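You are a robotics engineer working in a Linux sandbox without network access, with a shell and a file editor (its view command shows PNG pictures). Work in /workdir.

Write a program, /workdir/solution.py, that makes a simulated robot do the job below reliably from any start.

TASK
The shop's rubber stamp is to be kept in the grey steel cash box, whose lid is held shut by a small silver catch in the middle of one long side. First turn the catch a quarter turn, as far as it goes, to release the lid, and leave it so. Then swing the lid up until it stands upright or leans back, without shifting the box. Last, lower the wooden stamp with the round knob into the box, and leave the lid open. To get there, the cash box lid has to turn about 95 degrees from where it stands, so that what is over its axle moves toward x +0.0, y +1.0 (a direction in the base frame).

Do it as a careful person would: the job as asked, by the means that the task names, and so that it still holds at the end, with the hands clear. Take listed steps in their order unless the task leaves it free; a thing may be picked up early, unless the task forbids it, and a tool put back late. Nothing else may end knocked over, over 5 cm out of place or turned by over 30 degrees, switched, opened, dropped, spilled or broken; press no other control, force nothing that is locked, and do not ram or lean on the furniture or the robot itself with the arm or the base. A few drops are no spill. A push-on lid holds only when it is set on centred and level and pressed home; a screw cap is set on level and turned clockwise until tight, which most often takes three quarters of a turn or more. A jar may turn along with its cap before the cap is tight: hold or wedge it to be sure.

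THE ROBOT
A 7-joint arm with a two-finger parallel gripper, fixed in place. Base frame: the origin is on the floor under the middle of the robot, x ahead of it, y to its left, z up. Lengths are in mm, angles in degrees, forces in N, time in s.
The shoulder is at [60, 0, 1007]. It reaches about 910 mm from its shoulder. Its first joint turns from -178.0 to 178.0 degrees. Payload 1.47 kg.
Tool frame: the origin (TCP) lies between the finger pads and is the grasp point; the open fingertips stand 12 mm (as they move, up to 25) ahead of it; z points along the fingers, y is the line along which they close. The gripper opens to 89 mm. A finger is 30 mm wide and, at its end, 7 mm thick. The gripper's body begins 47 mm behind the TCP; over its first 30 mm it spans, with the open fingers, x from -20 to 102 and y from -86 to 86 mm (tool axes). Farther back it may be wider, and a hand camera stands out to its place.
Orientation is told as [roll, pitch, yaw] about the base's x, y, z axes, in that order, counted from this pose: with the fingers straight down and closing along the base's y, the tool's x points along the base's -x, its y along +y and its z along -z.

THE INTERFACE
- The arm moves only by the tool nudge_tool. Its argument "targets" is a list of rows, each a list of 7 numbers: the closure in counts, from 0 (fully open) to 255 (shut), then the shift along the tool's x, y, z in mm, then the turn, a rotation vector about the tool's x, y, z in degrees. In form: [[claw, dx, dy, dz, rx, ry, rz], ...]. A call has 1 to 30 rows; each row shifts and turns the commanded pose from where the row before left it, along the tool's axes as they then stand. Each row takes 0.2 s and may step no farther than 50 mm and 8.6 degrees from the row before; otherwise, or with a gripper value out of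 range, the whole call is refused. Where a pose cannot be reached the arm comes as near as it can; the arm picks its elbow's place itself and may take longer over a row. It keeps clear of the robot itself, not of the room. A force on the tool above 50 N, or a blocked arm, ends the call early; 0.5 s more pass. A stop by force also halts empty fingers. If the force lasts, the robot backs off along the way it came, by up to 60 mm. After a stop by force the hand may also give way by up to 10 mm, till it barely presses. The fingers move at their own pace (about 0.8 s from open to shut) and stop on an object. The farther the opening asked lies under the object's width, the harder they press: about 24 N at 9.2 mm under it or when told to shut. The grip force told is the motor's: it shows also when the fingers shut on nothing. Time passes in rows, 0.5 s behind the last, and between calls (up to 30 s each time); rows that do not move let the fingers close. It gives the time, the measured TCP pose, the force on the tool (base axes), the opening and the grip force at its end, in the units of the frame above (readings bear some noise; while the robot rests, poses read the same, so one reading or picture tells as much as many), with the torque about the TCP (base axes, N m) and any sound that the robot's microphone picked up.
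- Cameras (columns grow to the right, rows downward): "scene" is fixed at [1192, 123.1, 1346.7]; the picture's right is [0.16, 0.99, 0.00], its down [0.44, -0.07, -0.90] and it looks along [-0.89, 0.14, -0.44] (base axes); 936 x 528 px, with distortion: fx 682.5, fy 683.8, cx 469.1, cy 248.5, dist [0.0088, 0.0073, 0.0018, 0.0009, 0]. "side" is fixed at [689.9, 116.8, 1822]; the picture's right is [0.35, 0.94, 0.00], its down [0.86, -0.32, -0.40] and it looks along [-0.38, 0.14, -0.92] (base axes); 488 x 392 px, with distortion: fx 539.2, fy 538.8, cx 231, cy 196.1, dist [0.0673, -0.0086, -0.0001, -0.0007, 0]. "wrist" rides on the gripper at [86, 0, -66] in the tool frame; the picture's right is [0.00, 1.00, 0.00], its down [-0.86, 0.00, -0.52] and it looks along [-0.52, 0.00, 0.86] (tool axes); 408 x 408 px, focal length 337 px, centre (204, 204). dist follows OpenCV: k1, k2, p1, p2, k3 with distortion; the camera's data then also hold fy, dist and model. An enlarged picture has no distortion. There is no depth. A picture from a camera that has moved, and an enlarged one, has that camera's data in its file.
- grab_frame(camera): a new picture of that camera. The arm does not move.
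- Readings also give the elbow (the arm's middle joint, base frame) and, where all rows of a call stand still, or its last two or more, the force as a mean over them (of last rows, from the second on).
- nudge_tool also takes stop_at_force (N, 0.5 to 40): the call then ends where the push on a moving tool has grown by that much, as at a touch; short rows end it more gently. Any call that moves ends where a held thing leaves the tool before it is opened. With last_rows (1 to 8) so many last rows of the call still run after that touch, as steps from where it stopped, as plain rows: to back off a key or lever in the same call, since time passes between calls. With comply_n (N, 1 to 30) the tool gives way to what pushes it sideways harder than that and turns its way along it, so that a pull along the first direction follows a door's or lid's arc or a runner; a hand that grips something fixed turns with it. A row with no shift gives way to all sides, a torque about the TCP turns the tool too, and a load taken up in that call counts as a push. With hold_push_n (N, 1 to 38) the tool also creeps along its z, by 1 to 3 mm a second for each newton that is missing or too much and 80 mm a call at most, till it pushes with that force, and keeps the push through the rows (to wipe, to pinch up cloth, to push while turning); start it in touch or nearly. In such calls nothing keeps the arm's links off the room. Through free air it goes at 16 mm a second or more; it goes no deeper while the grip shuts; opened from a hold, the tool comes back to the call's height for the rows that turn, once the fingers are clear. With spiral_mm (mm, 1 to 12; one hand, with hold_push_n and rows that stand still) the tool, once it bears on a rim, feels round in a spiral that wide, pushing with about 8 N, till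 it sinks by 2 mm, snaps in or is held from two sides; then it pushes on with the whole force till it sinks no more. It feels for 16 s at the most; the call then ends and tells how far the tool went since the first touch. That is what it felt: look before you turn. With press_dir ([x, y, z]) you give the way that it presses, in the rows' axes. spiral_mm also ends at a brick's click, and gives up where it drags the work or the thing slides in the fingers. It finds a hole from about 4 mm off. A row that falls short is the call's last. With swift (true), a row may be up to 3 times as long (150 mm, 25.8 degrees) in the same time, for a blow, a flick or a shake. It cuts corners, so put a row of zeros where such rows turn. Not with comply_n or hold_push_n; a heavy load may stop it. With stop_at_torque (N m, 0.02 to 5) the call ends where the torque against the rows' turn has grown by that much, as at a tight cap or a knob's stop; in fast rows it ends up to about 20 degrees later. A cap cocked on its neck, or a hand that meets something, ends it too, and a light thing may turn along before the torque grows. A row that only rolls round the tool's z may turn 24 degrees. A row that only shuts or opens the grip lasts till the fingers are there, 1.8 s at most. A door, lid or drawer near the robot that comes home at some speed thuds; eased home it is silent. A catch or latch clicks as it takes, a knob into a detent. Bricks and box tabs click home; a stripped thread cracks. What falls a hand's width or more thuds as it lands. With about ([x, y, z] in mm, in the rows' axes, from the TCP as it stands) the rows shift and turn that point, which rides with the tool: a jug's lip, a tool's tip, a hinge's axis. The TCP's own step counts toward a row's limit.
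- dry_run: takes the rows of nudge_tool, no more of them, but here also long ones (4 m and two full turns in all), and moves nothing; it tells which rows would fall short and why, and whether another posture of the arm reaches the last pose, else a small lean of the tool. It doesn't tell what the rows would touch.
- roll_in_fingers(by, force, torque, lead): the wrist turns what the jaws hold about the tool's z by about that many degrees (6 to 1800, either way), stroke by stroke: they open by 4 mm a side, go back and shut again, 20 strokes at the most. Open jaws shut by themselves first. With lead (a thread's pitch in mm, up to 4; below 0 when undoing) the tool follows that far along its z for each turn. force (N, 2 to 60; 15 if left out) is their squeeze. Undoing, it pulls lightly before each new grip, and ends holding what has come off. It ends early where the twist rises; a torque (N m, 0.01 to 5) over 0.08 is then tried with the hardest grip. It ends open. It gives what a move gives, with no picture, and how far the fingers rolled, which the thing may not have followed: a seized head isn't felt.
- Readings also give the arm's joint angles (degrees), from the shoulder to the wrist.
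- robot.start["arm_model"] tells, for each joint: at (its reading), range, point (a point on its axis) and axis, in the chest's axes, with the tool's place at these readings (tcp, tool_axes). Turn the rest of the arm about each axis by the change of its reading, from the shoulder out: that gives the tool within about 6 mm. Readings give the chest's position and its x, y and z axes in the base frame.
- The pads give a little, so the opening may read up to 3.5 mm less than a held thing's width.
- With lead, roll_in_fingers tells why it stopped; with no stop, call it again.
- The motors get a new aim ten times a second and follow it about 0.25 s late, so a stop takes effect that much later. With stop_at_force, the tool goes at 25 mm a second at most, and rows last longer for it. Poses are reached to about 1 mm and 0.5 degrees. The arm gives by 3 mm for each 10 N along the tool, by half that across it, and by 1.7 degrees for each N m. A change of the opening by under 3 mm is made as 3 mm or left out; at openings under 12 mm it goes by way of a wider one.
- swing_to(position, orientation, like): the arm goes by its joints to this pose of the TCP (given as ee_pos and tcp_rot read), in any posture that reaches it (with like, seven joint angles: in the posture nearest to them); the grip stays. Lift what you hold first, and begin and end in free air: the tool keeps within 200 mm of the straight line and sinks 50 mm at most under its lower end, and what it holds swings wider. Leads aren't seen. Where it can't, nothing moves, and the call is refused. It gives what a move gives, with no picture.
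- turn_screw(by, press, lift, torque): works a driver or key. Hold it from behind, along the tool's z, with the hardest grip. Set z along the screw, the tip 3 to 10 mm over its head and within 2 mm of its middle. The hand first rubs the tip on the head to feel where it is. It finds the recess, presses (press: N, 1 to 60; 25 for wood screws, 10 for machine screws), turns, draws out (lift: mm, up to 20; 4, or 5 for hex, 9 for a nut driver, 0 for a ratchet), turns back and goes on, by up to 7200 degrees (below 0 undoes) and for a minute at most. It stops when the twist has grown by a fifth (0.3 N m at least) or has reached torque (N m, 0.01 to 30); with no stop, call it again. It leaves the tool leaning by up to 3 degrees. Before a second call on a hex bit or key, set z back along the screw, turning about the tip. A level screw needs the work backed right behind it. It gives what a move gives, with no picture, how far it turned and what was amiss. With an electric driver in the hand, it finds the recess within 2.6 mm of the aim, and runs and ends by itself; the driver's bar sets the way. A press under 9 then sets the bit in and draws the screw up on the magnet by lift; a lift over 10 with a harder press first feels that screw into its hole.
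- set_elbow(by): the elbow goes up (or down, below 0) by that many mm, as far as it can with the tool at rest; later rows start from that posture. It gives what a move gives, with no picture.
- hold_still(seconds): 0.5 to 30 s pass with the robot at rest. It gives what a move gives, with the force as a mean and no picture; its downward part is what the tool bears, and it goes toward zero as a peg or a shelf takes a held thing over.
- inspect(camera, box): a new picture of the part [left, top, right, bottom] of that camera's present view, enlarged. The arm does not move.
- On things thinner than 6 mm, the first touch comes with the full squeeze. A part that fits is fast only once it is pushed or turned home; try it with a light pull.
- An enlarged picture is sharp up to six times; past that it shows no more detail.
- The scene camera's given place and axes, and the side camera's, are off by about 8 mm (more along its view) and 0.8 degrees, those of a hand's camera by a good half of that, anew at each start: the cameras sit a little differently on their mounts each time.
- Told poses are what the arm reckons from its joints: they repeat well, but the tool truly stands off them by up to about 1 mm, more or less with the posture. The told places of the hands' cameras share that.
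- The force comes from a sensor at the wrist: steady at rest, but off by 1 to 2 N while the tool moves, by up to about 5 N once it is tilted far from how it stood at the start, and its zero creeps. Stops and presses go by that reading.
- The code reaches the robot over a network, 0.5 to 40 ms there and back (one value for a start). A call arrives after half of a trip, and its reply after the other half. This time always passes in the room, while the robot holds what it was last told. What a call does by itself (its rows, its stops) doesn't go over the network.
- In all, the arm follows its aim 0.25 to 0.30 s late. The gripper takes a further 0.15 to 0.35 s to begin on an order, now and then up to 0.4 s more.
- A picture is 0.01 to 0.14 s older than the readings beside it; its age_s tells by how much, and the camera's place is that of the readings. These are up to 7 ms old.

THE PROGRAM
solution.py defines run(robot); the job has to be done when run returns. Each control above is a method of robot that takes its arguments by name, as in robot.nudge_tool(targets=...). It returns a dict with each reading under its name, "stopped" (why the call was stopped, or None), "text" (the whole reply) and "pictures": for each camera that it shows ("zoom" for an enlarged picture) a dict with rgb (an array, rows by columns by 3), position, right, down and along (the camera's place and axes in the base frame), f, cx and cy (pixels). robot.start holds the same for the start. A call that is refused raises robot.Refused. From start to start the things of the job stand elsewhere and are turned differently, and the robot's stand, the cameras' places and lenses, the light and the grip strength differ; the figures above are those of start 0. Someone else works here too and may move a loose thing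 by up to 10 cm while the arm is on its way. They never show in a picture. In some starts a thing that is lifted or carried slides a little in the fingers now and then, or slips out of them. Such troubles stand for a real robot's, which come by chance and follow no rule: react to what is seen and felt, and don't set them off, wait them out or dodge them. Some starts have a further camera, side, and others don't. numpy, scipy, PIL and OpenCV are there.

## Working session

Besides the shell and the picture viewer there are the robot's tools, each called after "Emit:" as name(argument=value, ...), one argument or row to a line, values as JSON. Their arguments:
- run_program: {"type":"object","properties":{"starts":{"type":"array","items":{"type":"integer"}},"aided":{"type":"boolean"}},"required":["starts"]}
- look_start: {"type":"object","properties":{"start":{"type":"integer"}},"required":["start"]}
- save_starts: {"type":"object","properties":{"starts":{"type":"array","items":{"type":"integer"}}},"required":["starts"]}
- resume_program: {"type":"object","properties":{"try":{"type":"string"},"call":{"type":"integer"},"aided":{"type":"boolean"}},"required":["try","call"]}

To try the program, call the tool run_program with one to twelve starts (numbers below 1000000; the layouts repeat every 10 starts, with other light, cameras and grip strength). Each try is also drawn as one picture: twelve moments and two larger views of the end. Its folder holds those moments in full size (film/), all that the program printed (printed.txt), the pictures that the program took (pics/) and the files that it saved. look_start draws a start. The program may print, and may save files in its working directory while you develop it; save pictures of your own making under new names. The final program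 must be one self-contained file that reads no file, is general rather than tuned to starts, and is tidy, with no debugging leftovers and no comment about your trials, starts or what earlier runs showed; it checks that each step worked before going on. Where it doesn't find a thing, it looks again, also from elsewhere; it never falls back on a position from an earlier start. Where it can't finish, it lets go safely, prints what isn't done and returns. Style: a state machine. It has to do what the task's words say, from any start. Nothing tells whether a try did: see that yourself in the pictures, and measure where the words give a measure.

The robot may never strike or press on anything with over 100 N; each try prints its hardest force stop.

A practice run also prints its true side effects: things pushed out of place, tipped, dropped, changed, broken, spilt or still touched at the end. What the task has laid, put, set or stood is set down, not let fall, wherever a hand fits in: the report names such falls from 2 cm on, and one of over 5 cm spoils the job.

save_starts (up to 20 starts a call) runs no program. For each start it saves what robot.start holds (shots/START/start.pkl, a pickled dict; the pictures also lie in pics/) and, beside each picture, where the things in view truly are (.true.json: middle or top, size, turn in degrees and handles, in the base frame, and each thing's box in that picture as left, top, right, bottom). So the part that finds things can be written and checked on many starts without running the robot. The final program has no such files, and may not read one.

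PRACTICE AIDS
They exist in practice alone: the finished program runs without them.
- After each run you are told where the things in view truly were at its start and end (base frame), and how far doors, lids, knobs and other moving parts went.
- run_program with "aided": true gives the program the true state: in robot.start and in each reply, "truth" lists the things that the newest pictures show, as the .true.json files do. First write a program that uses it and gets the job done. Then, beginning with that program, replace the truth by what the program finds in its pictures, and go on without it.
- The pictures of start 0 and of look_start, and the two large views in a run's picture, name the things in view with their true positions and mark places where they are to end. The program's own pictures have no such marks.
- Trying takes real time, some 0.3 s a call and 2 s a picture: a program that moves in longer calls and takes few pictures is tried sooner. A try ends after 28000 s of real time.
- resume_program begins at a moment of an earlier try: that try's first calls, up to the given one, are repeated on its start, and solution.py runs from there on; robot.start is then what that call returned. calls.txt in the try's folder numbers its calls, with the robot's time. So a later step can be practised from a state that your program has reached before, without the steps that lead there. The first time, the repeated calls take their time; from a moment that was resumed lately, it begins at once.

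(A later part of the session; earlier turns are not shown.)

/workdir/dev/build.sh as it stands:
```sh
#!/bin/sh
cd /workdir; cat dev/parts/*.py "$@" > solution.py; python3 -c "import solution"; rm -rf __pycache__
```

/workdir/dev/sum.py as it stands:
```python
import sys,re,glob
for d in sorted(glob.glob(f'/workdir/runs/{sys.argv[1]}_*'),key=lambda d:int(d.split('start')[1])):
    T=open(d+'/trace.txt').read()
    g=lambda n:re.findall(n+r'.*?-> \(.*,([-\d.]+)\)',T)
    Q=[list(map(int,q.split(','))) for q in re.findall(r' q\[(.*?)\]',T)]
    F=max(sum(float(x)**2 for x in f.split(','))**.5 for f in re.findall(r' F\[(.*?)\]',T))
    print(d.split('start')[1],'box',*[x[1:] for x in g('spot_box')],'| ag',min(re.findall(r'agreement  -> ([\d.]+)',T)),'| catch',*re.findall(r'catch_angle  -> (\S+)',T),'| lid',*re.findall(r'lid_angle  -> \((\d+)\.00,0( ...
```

```bash
cd /workdir && for s in 33 63 83 203 313 305; do echo -n "$s: "; awk '/STATE carry/{p=1} /STATE release/{if(p)print; p=0} p' runs/020_start$s/trace.txt | sed -E "s/\{.*'stamp': (\([^)]*\)).*/\1/; s/ +t[0-9.]+ nudge [0-9]+ \[[^,]*, [^,]*, ([^]]*)\].* (w[0-9.]+).*/z\1 \2/; s/STATE //" | grep -v lower | tr '\n' ';'; echo; done; python3 dev/sum.py 020 | cut -d'|' -f5,6,7
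```

```text
33: carry_stamp  ([329.0, 339.0, 839.0], 131.0, 0);z947.2 w28.5;set_down  ([575.0, 380.0, 922.0], 131.0, 0);z881.3 w28.5;z868.5 w28.5;release  ([575.0, 381.0, 843.0], 131.0, 0);
63: carry_stamp  ([329.0, 340.0, 839.0], 131.0, 1);z947.2 w28.3;set_down  ([573.0, 378.0, 923.0], 131.0, 1);z879.4 w28.3;z867.8 w28.3;release  ([573.0, 378.0, 843.0], 131.0, 0);
83: carry_stamp  ([329.0, 339.0, 839.0], 131.0, 0);z948.2 w28.3;set_down  ([575.0, 378.0, 921.0], 131.0, 0);z880.8 w28.3;z870.0 w28.3;release  ([575.0, 378.0, 843.0], 131.0, 0);
203: carry_stamp  ([329.0, 339.0, 839.0], 131.0, 0);z945.9 w28.3;set_down  ([577.0, 382.0, 923.0], 133.0, 3);z878.4 w28.3;z867.1 w28.3;release  ([577.0, 381.0, 844.0], 133.0, 3);
313: carry_stamp  ([329.0, 339.0, 839.0], 131.0, 0);z946.3 w28.3;set_down  ([576.0, 380.0, 922.0], 131.0, 0);z879.5 w28.3;z868.1 w28.3;release  ([577.0, 380.0, 843.0], 131.0, 0);
305: carry_stamp  ([375.0, 333.0, 839.0], 84.0, 1);z948.2 w28.3;set_down  ([618.0, 388.0, 923.0], 84.0, 1);z881.2 w28.3;z868.3 w28.3;release  ([618.0, 388.0, 843.0], 85.0, 1);
 st .41 .52 | gr -70.0, 90.0 | q7 -151 q1 -124 F 4.2
 st .43 .44 | gr -70.0, 90.0 | q7 -151 q1 -56 F 3.8
 st .38 .49 | gr -70.0, 90.0 | q7 -151 q1 -124 F 3.3
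 st .45 .52 | gr -70.0, 90.0 | q7 -151 q1 -55 F 2.3
 st .50 .47 | gr -80.0, 90.0 | q7 -154 q1 -123 F 2.1
 st .45 .49 | gr -70.0, 90.0 | q7 -151 q1 -122 F 1.8
```

```bash
cd /workdir && dev/build.sh && wc -l solution.py && awk 'length>110{print FNR": "length}' solution.py; grep -n -i "truth\|pickle\|trace\|debug\|open(" solution.py; tail -4 solution.py; md5sum solution.py
```

```text
953 solution.py


def run(robot):
    Job(robot).run()
3b239b649a6d39a5167f3e46544883e8  solution.py
```

Emit:
run_program(
  starts=[700,701,702,703,704,705,706,707,708,709,713,723],
)

```text
start 700: the program ran to its end; ended at 119 s after 57 calls; force stops 0; side effects: none; picture: runs/021_start700/film.png
truly, at the start (base frame, mm): cash box catch middle [563.0, 307.0, 844.0], turned to 0.0 degrees (shut 0.0, open 90.0); cash box lid middle [558.0, 397.0, 876.0], turned to -0.0 degrees (shut 0.0, open 105.0); souvenir stamp middle [339.0, 395.0, 839.0], turned 29.0 degrees
truly, at the end (base frame, mm): cash box catch middle [568.0, 307.0, 833.0], turned to 90.0 degrees (shut 0.0, open 90.0); cash box lid middle [558.0, 530.0, 934.0], turned to 105.0 degrees (shut 0.0, open 105.0); souvenir stamp middle [547.0, 400.0, 843.0], turned 28.0 degrees; cash box top [560.0, 400.0, 804.0], turned 0.0 degrees; cash box middle [560.0, 401.0, 828.0], turned 0.0 degrees; ink pad lid middle [475.0, 612.0, 815.0], turned to -0.0 degrees (shut 0.0, open 120.0); ink pad middle [475.0, 615.0, 806.0], turned 0.0 degrees
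truly, parts that move: cash box catch turns from 0 (shut) to 90 (open) degrees: 0 at the start, 0 to 90 on the way, 90 at the end; cash box lid turns from 0 (shut) to 105 (open) degrees: -0 at the start, -0 to 105 on the way, 105 at the end; ink pad lid turns from 0 (shut) to 120 (open) degrees: -0 at the start, -0 to -0 on the way, -0 at the end; cupboard door turns from 0 (shut) to 108 (open) degrees: 0 at the start, 0 to 0 on the way, 0 at the end; bath start key slides from 0 (shut) to 3 (open) mm: -0 at the start, -0 to -0 on the way, -0 at the end; printer power switch slides from 0 (shut) to 10 (open) mm: 0 at the start, 0 to 0 on the way, 0 at the end; bath timer dial turns from 0 (shut) to 180 (open) degrees: 0 at the start, 0 to 0 on the way, 0 at the end; print key slides from 0 (shut) to 3 (open) mm: -0 at the start, -0 to -0 on the way, -0 at the end
Done: the catch is turned, the lid is open and the stamp is in the box.

start 701: the program ran to its end; ended at 121 s after 57 calls; force stops 0; side effects: none; picture: runs/021_start701/film.png
truly, at the start (base frame, mm): cash box catch middle [513.0, 257.0, 844.0], turned to 0.0 degrees (shut 0.0, open 90.0); cash box lid middle [508.0, 347.0, 876.0], turned to -0.0 degrees (shut 0.0, open 105.0); souvenir stamp middle [246.0, 286.0, 839.0], turned 49.0 degrees
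truly, at the end (base frame, mm): cash box catch middle [518.0, 257.0, 833.0], turned to 90.0 degrees (shut 0.0, open 90.0); cash box lid middle [508.0, 480.0, 934.0], turned to 105.0 degrees (shut 0.0, open 105.0); souvenir stamp middle [498.0, 352.0, 843.0], turned 49.0 degrees; cash box top [510.0, 350.0, 804.0], turned 0.0 degrees; cash box middle [510.0, 351.0, 828.0], turned 0.0 degrees; ink pad lid middle [425.0, 562.0, 815.0], turned to -0.0 degrees (shut 0.0, open 120.0); ink pad middle [425.0, 565.0, 806.0], turned 0.0 degrees
truly, parts that move: cash box catch turns from 0 (shut) to 90 (open) degrees: 0 at the start, 0 to 90 on the way, 90 at the end; cash box lid turns from 0 (shut) to 105 (open) degrees: -0 at the start, -0 to 105 on the way, 105 at the end; ink pad lid turns from 0 (shut) to 120 (open) degrees: -0 at the start, -0 to -0 on the way, -0 at the end; cupboard door turns from 0 (shut) to 108 (open) degrees: 0 at the start, 0 to 0 on the way, 0 at the end; parcel scale tare button slides from 0 (shut) to 2 (open) mm: -0 at the start, -0 to -0 on the way, -0 at the end; bath start key slides from 0 (shut) to 3 (open) mm: -0 at the start, -0 to -0 on the way, -0 at the end; printer power switch slides from 0 (shut) to 10 (open) mm: 0 at the start, 0 to 0 on the way, 0 at the end; bath timer dial turns from 0 (shut) to 180 (open) degrees: 0 at the start, 0 to 0 on the way, 0 at the end
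Done: the catch is turned, the lid is open and the stamp is in the box.

start 702: the program ran to its end; ended at 122 s after 57 calls; force stops 0; side effects: none; picture: runs/021_start702/film.png
truly, at the start (base frame, mm): cash box catch middle [566.0, 221.0, 844.0], turned to 0.0 degrees (shut 0.0, open 90.0); cash box lid middle [542.0, 309.0, 876.0], turned to -0.0 degrees (shut 0.0, open 105.0); souvenir stamp middle [212.0, 351.0, 839.0], turned -33.0 degrees
truly, at the end (base frame, mm): cash box catch middle [570.0, 222.0, 833.0], turned to 90.0 degrees (shut 0.0, open 90.0); cash box lid middle [514.0, 439.0, 934.0], turned to 105.0 degrees (shut 0.0, open 105.0); souvenir stamp middle [532.0, 308.0, 843.0], turned -33.0 degrees; cash box top [543.0, 312.0, 804.0], turned 12.0 degrees; cash box middle [542.0, 313.0, 828.0], turned 12.0 degrees
truly, parts that move: cash box catch turns from 0 (shut) to 90 (open) degrees: 0 at the start, 0 to 90 on the way, 90 at the end; cash box lid turns from 0 (shut) to 105 (open) degrees: -0 at the start, -0 to 105 on the way, 105 at the end; cupboard door turns from 0 (shut) to 108 (open) degrees: 0 at the start, 0 to 0 on the way, 0 at the end; ink pad lid turns from 0 (shut) to 120 (open) degrees: -0 at the start, -0 to -0 on the way, -0 at the end; parcel scale tare button slides from 0 (shut) to 2 (open) mm: -0 at the start, -0 to -0 on the way, -0 at the end; bath start key slides from 0 (shut) to 3 (open) mm: -0 at the start, -0 to -0 on the way, -0 at the end; printer power switch slides from 0 (shut) to 10 (open) mm: 0 at the start, 0 to 0 on the way, 0 at the end; bath timer dial turns from 0 (shut) to 180 (open) degrees: 0 at the start, 0 to 0 on the way, 0 at the end
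Done: the catch is turned, the lid is open and the stamp is in the box.

start 703: the program ran to its end; ended at 121 s after 58 calls; force stops 0; side effects: none; picture: runs/021_start703/film.png
truly, at the start (base frame, mm): cash box catch middle [590.0, 286.0, 844.0], turned to 0.0 degrees (shut 0.0, open 90.0); cash box lid middle [586.0, 376.0, 876.0], turned to -0.0 degrees (shut 0.0, open 105.0); souvenir stamp middle [329.0, 339.0, 839.0], turned 131.0 degrees
truly, at the end (base frame, mm): cash box catch middle [595.0, 285.0, 833.0], turned to 90.0 degrees (shut 0.0, open 90.0); cash box lid middle [588.0, 509.0, 934.0], turned to 105.0 degrees (shut 0.0, open 105.0); souvenir stamp middle [577.0, 383.0, 843.0], turned 135.0 degrees; cash box top [588.0, 379.0, 804.0], turned -1.0 degrees; cash box middle [588.0, 380.0, 828.0], turned -1.0 degrees
truly, parts that move: cash box catch turns from 0 (shut) to 90 (open) degrees: 0 at the start, 0 to 90 on the way, 90 at the end; cash box lid turns from 0 (shut) to 105 (open) degrees: -0 at the start, -0 to 105 on the way, 105 at the end; cupboard door turns from 0 (shut) to 108 (open) degrees: 0 at the start, 0 to 0 on the way, 0 at the end; ink pad lid turns from 0 (shut) to 120 (open) degrees: -0 at the start, -0 to -0 on the way, -0 at the end; parcel scale tare button slides from 0 (shut) to 2 (open) mm: -0 at the start, -0 to -0 on the way, -0 at the end; printer power switch slides from 0 (shut) to 10 (open) mm: 0 at the start, 0 to 0 on the way, 0 at the end; bath start key slides from 0 (shut) to 3 (open) mm: -0 at the start, -0 to -0 on the way, -0 at the end; print key slides from 0 (shut) to 3 (open) mm: -0 at the start, -0 to -0 on the way, -0 at the end
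Done: the catch is turned, the lid is open and the stamp is in the box.

start 704: the program ran to its end; ended at 123 s after 57 calls; force stops 0; side effects: none; picture: runs/021_start704/film.png
truly, at the start (base frame, mm): cash box catch middle [553.0, 266.0, 844.0], turned to 0.0 degrees (shut 0.0, open 90.0); cash box lid middle [560.0, 356.0, 876.0], turned to -0.0 degrees (shut 0.0, open 105.0); souvenir stamp middle [270.0, 440.0, 839.0], turned -29.0 degrees
truly, at the end (base frame, mm): cash box catch middle [558.0, 265.0, 833.0], turned to 90.0 degrees (shut 0.0, open 90.0); cash box lid middle [578.0, 489.0, 934.0], turned to 105.0 degrees (shut 0.0, open 105.0); souvenir stamp middle [551.0, 360.0, 843.0], turned -29.0 degrees; cash box top [562.0, 359.0, 804.0], turned -7.0 degrees; cash box middle [562.0, 360.0, 828.0], turned -7.0 degrees
truly, parts that move: cash box catch turns from 0 (shut) to 90 (open) degrees: 0 at the start, 0 to 90 on the way, 90 at the end; cash box lid turns from 0 (shut) to 105 (open) degrees: -0 at the start, -0 to 105 on the way, 105 at the end; cupboard door turns from 0 (shut) to 108 (open) degrees: 0 at the start, 0 to 0 on the way, 0 at the end; ink pad lid turns from 0 (shut) to 120 (open) degrees: -0 at the start, -0 to -0 on the way, -0 at the end; bath start key slides from 0 (shut) to 3 (open) mm: -0 at the start, -0 to -0 on the way, -0 at the end; printer power switch slides from 0 (shut) to 10 (open) mm: 0 at the start, 0 to 0 on the way, 0 at the end; bath timer dial turns from 0 (shut) to 180 (open) degrees: 0 at the start, 0 to 0 on the way, 0 at the end; print key slides from 0 (shut) to 3 (open) mm: -0 at the start, -0 to -0 on the way, -0 at the end
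Done: the catch is turned, the lid is open and the stamp is in the box.

start 705: the program ran to its end; ended at 121 s after 57 calls; force stops 0; side effects: none; picture: runs/021_start705/film.png
truly, at the start (base frame, mm): cash box catch middle [617.0, 294.0, 844.0], turned to 0.0 degrees (shut 0.0, open 90.0); cash box lid middle [629.0, 384.0, 876.0], turned to -0.0 degrees (shut 0.0, open 105.0); souvenir stamp middle [375.0, 332.0, 839.0], turned 84.0 degrees; cash box middle [631.0, 387.0, 828.0], turned -11.0 degrees
truly, at the end (base frame, mm): cash box catch middle [620.0, 293.0, 833.0], turned to 90.0 degrees (shut 0.0, open 90.0); cash box lid middle [653.0, 514.0, 934.0], turned to 105.0 degrees (shut 0.0, open 105.0); souvenir stamp middle [617.0, 392.0, 843.0], turned 88.0 degrees; cash box top [630.0, 386.0, 804.0], turned -11.0 degrees; cash box middle [631.0, 387.0, 828.0], turned -11.0 degrees; ink pad lid middle [525.0, 612.0, 815.0], turned to -0.0 degrees (shut 0.0, open 120.0)
truly, parts that move: cash box catch turns from 0 (shut) to 90 (open) degrees: 0 at the start, 0 to 90 on the way, 90 at the end; cash box lid turns from 0 (shut) to 105 (open) degrees: -0 at the start, -0 to 105 on the way, 105 at the end; ink pad lid turns from 0 (shut) to 120 (open) degrees: -0 at the start, -0 to -0 on the way, -0 at the end; cupboard door turns from 0 (shut) to 108 (open) degrees: 0 at the start, 0 to 0 on the way, 0 at the end; parcel scale tare button slides from 0 (shut) to 2 (open) mm: -0 at the start, -0 to -0 on the way, -0 at the end; bath start key slides from 0 (shut) to 3 (open) mm: -0 at the start, -0 to -0 on the way, -0 at the end; printer power switch slides from 0 (shut) to 10 (open) mm: 0 at the start,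 0 to 0 on the way, 0 at the end; print key slides from 0 (shut) to 3 (open) mm: -0 at the start, -0 to -0 on the way, -0 at the end
Done: the catch is turned, the lid is open and the stamp is in the box.

start 706: the program ran to its end; ended at 124 s after 57 calls; force stops 0; side effects: none; picture: runs/021_start706/film.png
truly, at the start (base frame, mm): cash box catch middle [563.0, 257.0, 844.0], turned to 0.0 degrees (shut 0.0, open 90.0); cash box lid middle [558.0, 347.0, 876.0], turned to -0.0 degrees (shut 0.0, open 105.0); souvenir stamp middle [343.0, 319.0, 839.0], turned 11.0 degrees
truly, at the end (base frame, mm): cash box catch middle [567.0, 257.0, 833.0], turned to 90.0 degrees (shut 0.0, open 90.0); cash box lid middle [558.0, 480.0, 934.0], turned to 105.0 degrees (shut 0.0, open 105.0); souvenir stamp middle [548.0, 351.0, 843.0], turned 11.0 degrees; cash box top [560.0, 350.0, 804.0], turned 0.0 degrees; cash box middle [560.0, 351.0, 828.0], turned 0.0 degrees; ink pad lid middle [475.0, 562.0, 815.0], turned to -0.0 degrees (shut 0.0, open 120.0); ink pad middle [475.0, 565.0, 806.0], turned 0.0 degrees
truly, parts that move: cash box catch turns from 0 (shut) to 90 (open) degrees: 0 at the start, 0 to 90 on the way, 90 at the end; cash box lid turns from 0 (shut) to 105 (open) degrees: -0 at the start, -0 to 105 on the way, 105 at the end; ink pad lid turns from 0 (shut) to 120 (open) degrees: -0 at the start, -0 to -0 on the way, -0 at the end; cupboard door turns from 0 (shut) to 108 (open) degrees: 0 at the start, 0 to 0 on the way, 0 at the end; parcel scale tare button slides from 0 (shut) to 2 (open) mm: -0 at the start, -0 to -0 on the way, -0 at the end; bath start key slides from 0 (shut) to 3 (open) mm: -0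 at the start, -0 to -0 on the way, -0 at the end; printer power switch slides from 0 (shut) to 10 (open) mm: 0 at the start, 0 to 0 on the way, 0 at the end; bath timer dial turns from 0 (shut) to 180 (open) degrees: 0 at the start, 0 to 0 on the way, 0 at the end
Done: the catch is turned, the lid is open and the stamp is in the box.

start 707: the program ran to its end; ended at 126 s after 57 calls; force stops 0; side effects: none; picture: runs/021_start707/film.png
truly, at the start (base frame, mm): cash box catch middle [468.0, 368.0, 844.0], turned to 0.0 degrees (shut 0.0, open 90.0); cash box lid middle [473.0, 458.0, 876.0], turned to -0.0 degrees (shut 0.0, open 105.0); souvenir stamp middle [219.0, 460.0, 839.0], turned -17.0 degrees; cash box middle [475.0, 462.0, 828.0], turned -6.0 degrees
truly, at the end (base frame, mm): cash box catch middle [473.0, 367.0, 833.0], turned to 90.0 degrees (shut 0.0, open 90.0); cash box lid middle [488.0, 590.0, 934.0], turned to 105.0 degrees (shut 0.0, open 105.0); souvenir stamp middle [463.0, 461.0, 843.0], turned -17.0 degrees; cash box top [476.0, 461.0, 804.0], turned -6.0 degrees; cash box middle [476.0, 462.0, 828.0], turned -6.0 degrees; ink pad lid middle [425.0, 662.0, 815.0], turned to -0.0 degrees (shut 0.0, open 120.0); ink pad middle [425.0, 665.0, 806.0], turned 0.0 degrees
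truly, parts that move: cash box catch turns from 0 (shut) to 90 (open) degrees: 0 at the start, 0 to 90 on the way, 90 at the end; cash box lid turns from 0 (shut) to 105 (open) degrees: -0 at the start, -0 to 105 on the way, 105 at the end; ink pad lid turns from 0 (shut) to 120 (open) degrees: -0 at the start, -0 to -0 on the way, -0 at the end; cupboard door turns from 0 (shut) to 108 (open) degrees: 0 at the start, 0 to 0 on the way, 0 at the end; top stock unit drawer slides from 0 (shut) to 515 (open) mm: 0 at the start, 0 to 0 on the way, 0 at the end; bath start key slides from 0 (shut) to 3 (open) mm: -0 at the start, -0 to -0 on the way, -0 at the end; bath timer dial turns from 0 (shut) to 180 (open) degrees: 0 at the start, 0 to 0 on the way, 0 at the end; printer power switch slides from 0 (shut) to 10 (open) mm: 0 at the start, 0 to 0 on the way, 0 at the end
Done: the catch is turned, the lid is open and the stamp is in the box.

start 708: the program ran to its end; ended at 119 s after 57 calls; force stops 0; side effects: none; picture: runs/021_start708/film.png
truly, at the start (base frame, mm): cash box catch middle [519.0, 305.0, 844.0], turned to 0.0 degrees (shut 0.0, open 90.0); cash box lid middle [539.0, 394.0, 876.0], turned to -0.0 degrees (shut 0.0, open 105.0); souvenir stamp middle [312.0, 356.0, 839.0], turned -10.0 degrees
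truly, at the end (base frame, mm): cash box catch middle [523.0, 304.0, 833.0], turned to 90.0 degrees (shut 0.0, open 90.0); cash box lid middle [575.0, 522.0, 934.0], turned to 105.0 degrees (shut 0.0, open 105.0); souvenir stamp middle [530.0, 399.0, 843.0], turned -10.0 degrees; cash box top [541.0, 396.0, 804.0], turned -16.0 degrees; cash box middle [541.0, 397.0, 828.0], turned -16.0 degrees; ink pad lid middle [475.0, 612.0, 815.0], turned to -0.0 degrees (shut 0.0, open 120.0); ink pad middle [475.0, 615.0, 806.0], turned 0.0 degrees
truly, parts that move: cash box catch turns from 0 (shut) to 90 (open) degrees: 0 at the start, 0 to 90 on the way, 90 at the end; cash box lid turns from 0 (shut) to 105 (open) degrees: -0 at the start, -0 to 105 on the way, 105 at the end; ink pad lid turns from 0 (shut) to 120 (open) degrees: -0 at the start, -0 to -0 on the way, -0 at the end; cupboard door turns from 0 (shut) to 108 (open) degrees: 0 at the start, 0 to 0 on the way, 0 at the end; top stock unit drawer slides from 0 (shut) to 515 (open) mm: 0 at the start, 0 to 0 on the way, 0 at the end; bath start key slides from 0 (shut) to 3 (open) mm: -0 at the start, -0 to -0 on the way, -0 at the end; bath timer dial turns from 0 (shut) to 180 (open) degrees: 0 at the start, 0 to 0 on the way, 0 at the end; printer power switch slides from 0 (shut) to 10 (open) mm: 0 at the start, 0 to 0 on the way, 0 at the end
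Done: the catch is turned, the lid is open and the stamp is in the box.

start 709: the program ran to its end; ended at 125 s after 57 calls; force stops 0; side effects: none; picture: runs/021_start709/film.png
truly, at the start (base frame, mm): cash box catch middle [563.0, 257.0, 844.0], turned to 0.0 degrees (shut 0.0, open 90.0); cash box lid middle [558.0, 347.0, 876.0], turned to -0.0 degrees (shut 0.0, open 105.0); souvenir stamp middle [260.0, 286.0, 839.0], turned -104.0 degrees
truly, at the end (base frame, mm): cash box catch middle [568.0, 257.0, 833.0], turned to 90.0 degrees (shut 0.0, open 90.0); cash box lid middle [559.0, 480.0, 934.0], turned to 105.0 degrees (shut 0.0, open 105.0); souvenir stamp middle [549.0, 349.0, 843.0], turned -101.0 degrees; cash box top [560.0, 350.0, 804.0], turned 0.0 degrees; cash box middle [560.0, 351.0, 828.0], turned 0.0 degrees; ink pad lid middle [475.0, 562.0, 815.0], turned to -0.0 degrees (shut 0.0, open 120.0); ink pad middle [475.0, 565.0, 806.0], turned 0.0 degrees
truly, parts that move: cash box catch turns from 0 (shut) to 90 (open) degrees: 0 at the start, 0 to 90 on the way, 90 at the end; cash box lid turns from 0 (shut) to 105 (open) degrees: -0 at the start, -0 to 105 on the way, 105 at the end; ink pad lid turns from 0 (shut) to 120 (open) degrees: -0 at the start, -0 to -0 on the way, -0 at the end; cupboard door turns from 0 (shut) to 108 (open) degrees: 0 at the start, 0 to 0 on the way, 0 at the end; parcel scale tare button slides from 0 (shut) to 2 (open) mm: -0 at the start, -0 to -0 on the way, -0 at the end; bath start key slides from 0 (shut) to 3 (open) mm: -0 at the start, -0 to -0 on the way, -0 at the end; printer power switch slides from 0 (shut) to 10 (open) mm: 0 at the start, 0 to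 0 on the way, 0 at the end; bath timer dial turns from 0 (shut) to 180 (open) degrees: 0 at the start, 0 to 0 on the way, 0 at the end
Done: the catch is turned, the lid is open and the stamp is in the box.

start 713: the program ran to its end; ended at 120 s after 57 calls; force stops 0; side effects: none; picture: runs/021_start713/film.png
truly, at the start (base frame, mm): cash box catch middle [590.0, 286.0, 844.0], turned to 0.0 degrees (shut 0.0, open 90.0); cash box lid middle [586.0, 376.0, 876.0], turned to -0.0 degrees (shut 0.0, open 105.0); souvenir stamp middle [329.0, 339.0, 839.0], turned 131.0 degrees
truly, at the end (base frame, mm): cash box catch middle [595.0, 286.0, 833.0], turned to 90.0 degrees (shut 0.0, open 90.0); cash box lid middle [588.0, 509.0, 934.0], turned to 105.0 degrees (shut 0.0, open 105.0); souvenir stamp middle [577.0, 380.0, 843.0], turned 131.0 degrees; cash box top [588.0, 379.0, 804.0], turned -1.0 degrees; cash box middle [588.0, 380.0, 828.0], turned -1.0 degrees
truly, parts that move: cash box catch turns from 0 (shut) to 90 (open) degrees: 0 at the start, 0 to 90 on the way, 90 at the end; cash box lid turns from 0 (shut) to 105 (open) degrees: -0 at the start, -0 to 105 on the way, 105 at the end; ink pad lid turns from 0 (shut) to 120 (open) degrees: -0 at the start, -0 to -0 on the way, -0 at the end; cupboard door turns from 0 (shut) to 108 (open) degrees: 0 at the start, 0 to 0 on the way, 0 at the end; parcel scale tare button slides from 0 (shut) to 2 (open) mm: -0 at the start, -0 to -0 on the way, -0 at the end; printer power switch slides from 0 (shut) to 10 (open) mm: 0 at the start, 0 to 0 on the way, 0 at the end; bath start key slides from 0 (shut) to 3 (open) mm: -0 at the start, -0 to -0 on the way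, -0 at the end; print key slides from 0 (shut) to 3 (open) mm: -0 at the start, -0 to -0 on the way, -0 at the end
Done: the catch is turned, the lid is open and the stamp is in the box.

start 723: the program ran to its end; ended at 121 s after 57 calls; force stops 0; side effects: none; picture: runs/021_start723/film.png
truly, at the start (base frame, mm): cash box catch middle [590.0, 286.0, 844.0], turned to 0.0 degrees (shut 0.0, open 90.0); cash box lid middle [586.0, 376.0, 876.0], turned to -0.0 degrees (shut 0.0, open 105.0); souvenir stamp middle [329.0, 339.0, 839.0], turned 131.0 degrees
truly, at the end (base frame, mm): cash box catch middle [594.0, 285.0, 833.0], turned to 90.0 degrees (shut 0.0, open 90.0); cash box lid middle [588.0, 509.0, 934.0], turned to 105.0 degrees (shut 0.0, open 105.0); souvenir stamp middle [574.0, 382.0, 843.0], turned 134.0 degrees; cash box top [587.0, 379.0, 804.0], turned -1.0 degrees; cash box middle [587.0, 380.0, 828.0], turned -1.0 degrees
truly, parts that move: cash box catch turns from 0 (shut) to 90 (open) degrees: 0 at the start, 0 to 90 on the way, 90 at the end; cash box lid turns from 0 (shut) to 105 (open) degrees: -0 at the start, -0 to 105 on the way, 105 at the end; cupboard door turns from 0 (shut) to 108 (open) degrees: 0 at the start, 0 to 0 on the way, 0 at the end; ink pad lid turns from 0 (shut) to 120 (open) degrees: -0 at the start, -0 to -0 on the way, -0 at the end; parcel scale tare button slides from 0 (shut) to 2 (open) mm: -0 at the start, -0 to -0 on the way, -0 at the end; printer power switch slides from 0 (shut) to 10 (open) mm: 0 at the start, 0 to 0 on the way, 0 at the end; bath start key slides from 0 (shut) to 3 (open) mm: -0 at the start, -0 to -0 on the way, -0 at the end; print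 key slides from 0 (shut) to 3 (open) mm: -0 at the start, -0 to -0 on the way, -0 at the end
Done: the catch is turned, the lid is open and the stamp is in the box.
```

```bash
cd /workdir && python3 - <<'E'
import cv2,glob,numpy as np
I=[]
for f in sorted(glob.glob('runs/021_*/film.png')):
    im=cv2.resize(cv2.imread(f)[600:1000,760:1160],(260,260),interpolation=cv2.INTER_AREA);cv2.putText(im,f[14:17],(5,252),0,.7,(255,255,255),2);I.append(im)
cv2.imwrite('dev/ends_021.png',np.vstack([np.hstack(I[i:i+4]) for i in (0,4,8)]))
E
for s in 703 713; do echo $s $(awk '{printf "%s", substr($4,1,1)}' runs/021_start$s/calls.txt); tail -11 runs/021_start$s/calls.txt | awk '{printf "%s ", $2}'; echo; done; md5sum solution.py runs/021_start700/solution.py
```

```text
703 gsngngngngngngnnnnnnnnnnnngngnnnnnnnnnngngngngnnnnnnnnnnng
100.5 105.1 108.4 110.4 111.6 113.2 115.1 115.9 119.7 120.8 120.8 
713 gsngngngngngngnnnnnnnnnnnngngnnnnnnnnnngngngngnnnnnnnnnng
98.4 100.1 104.7 108.0 111.1 112.8 114.5 115.3 119.0 120.1 120.1 
3b239b649a6d39a5167f3e46544883e8  solution.py
3b239b649a6d39a5167f3e46544883e8  runs/021_start700/solution.py
```

View /workdir/dev/ends_021.png

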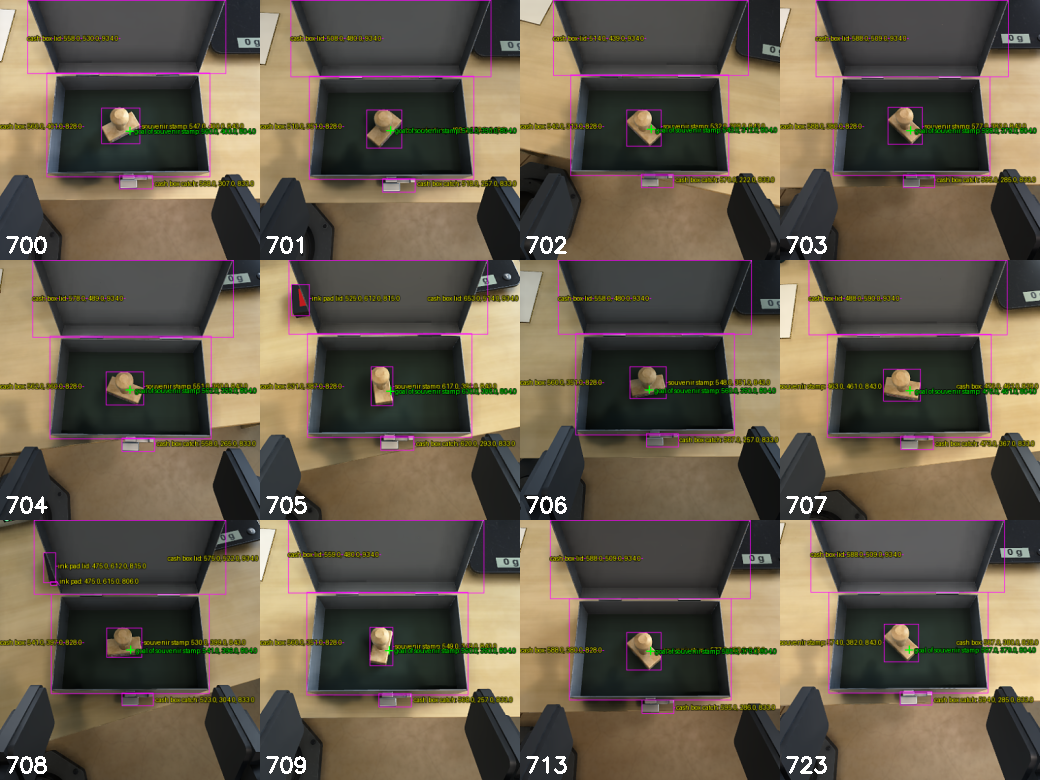

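```bash
cd /workdir && python3 -c "
import cv2
cv2.imwrite('dev/film_203.png',cv2.imread('runs/016_start203/film.png')[200:600])"; sed -n '46,56p' runs/016_start203/calls.txt | tr '\n' ';'
```

```text
46 88.9 s grab_frame;47 92.5 s nudge_tool;48 94.3 s nudge_tool;49 97.3 s nudge_tool;50 98.0 s nudge_tool;51 101.8 s nudge_tool;52 104.0 s swing_to;53 105.2 s nudge_tool;54 105.2 s grab_frame;55 111.0 s nudge_tool;56 111.0 s grab_frame;
```

View /workdir/dev/film_203.png

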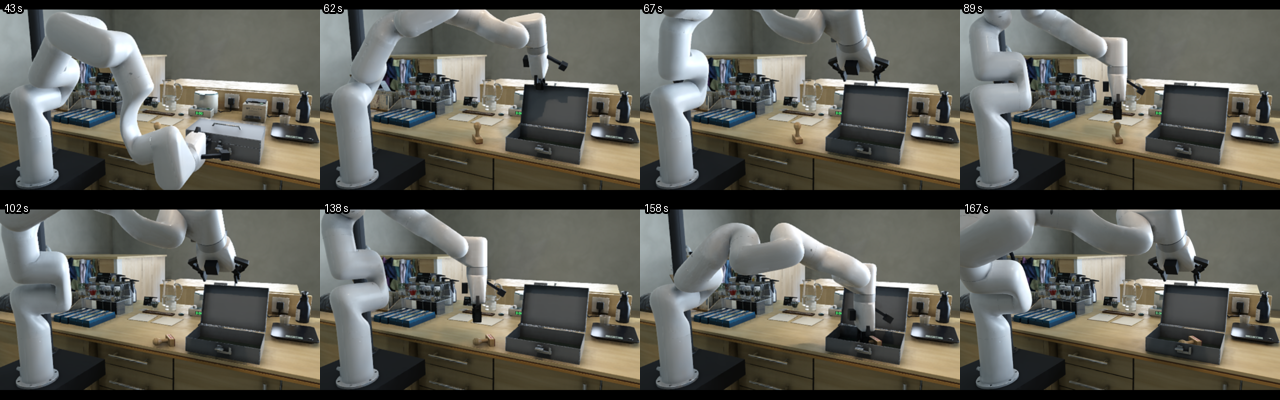

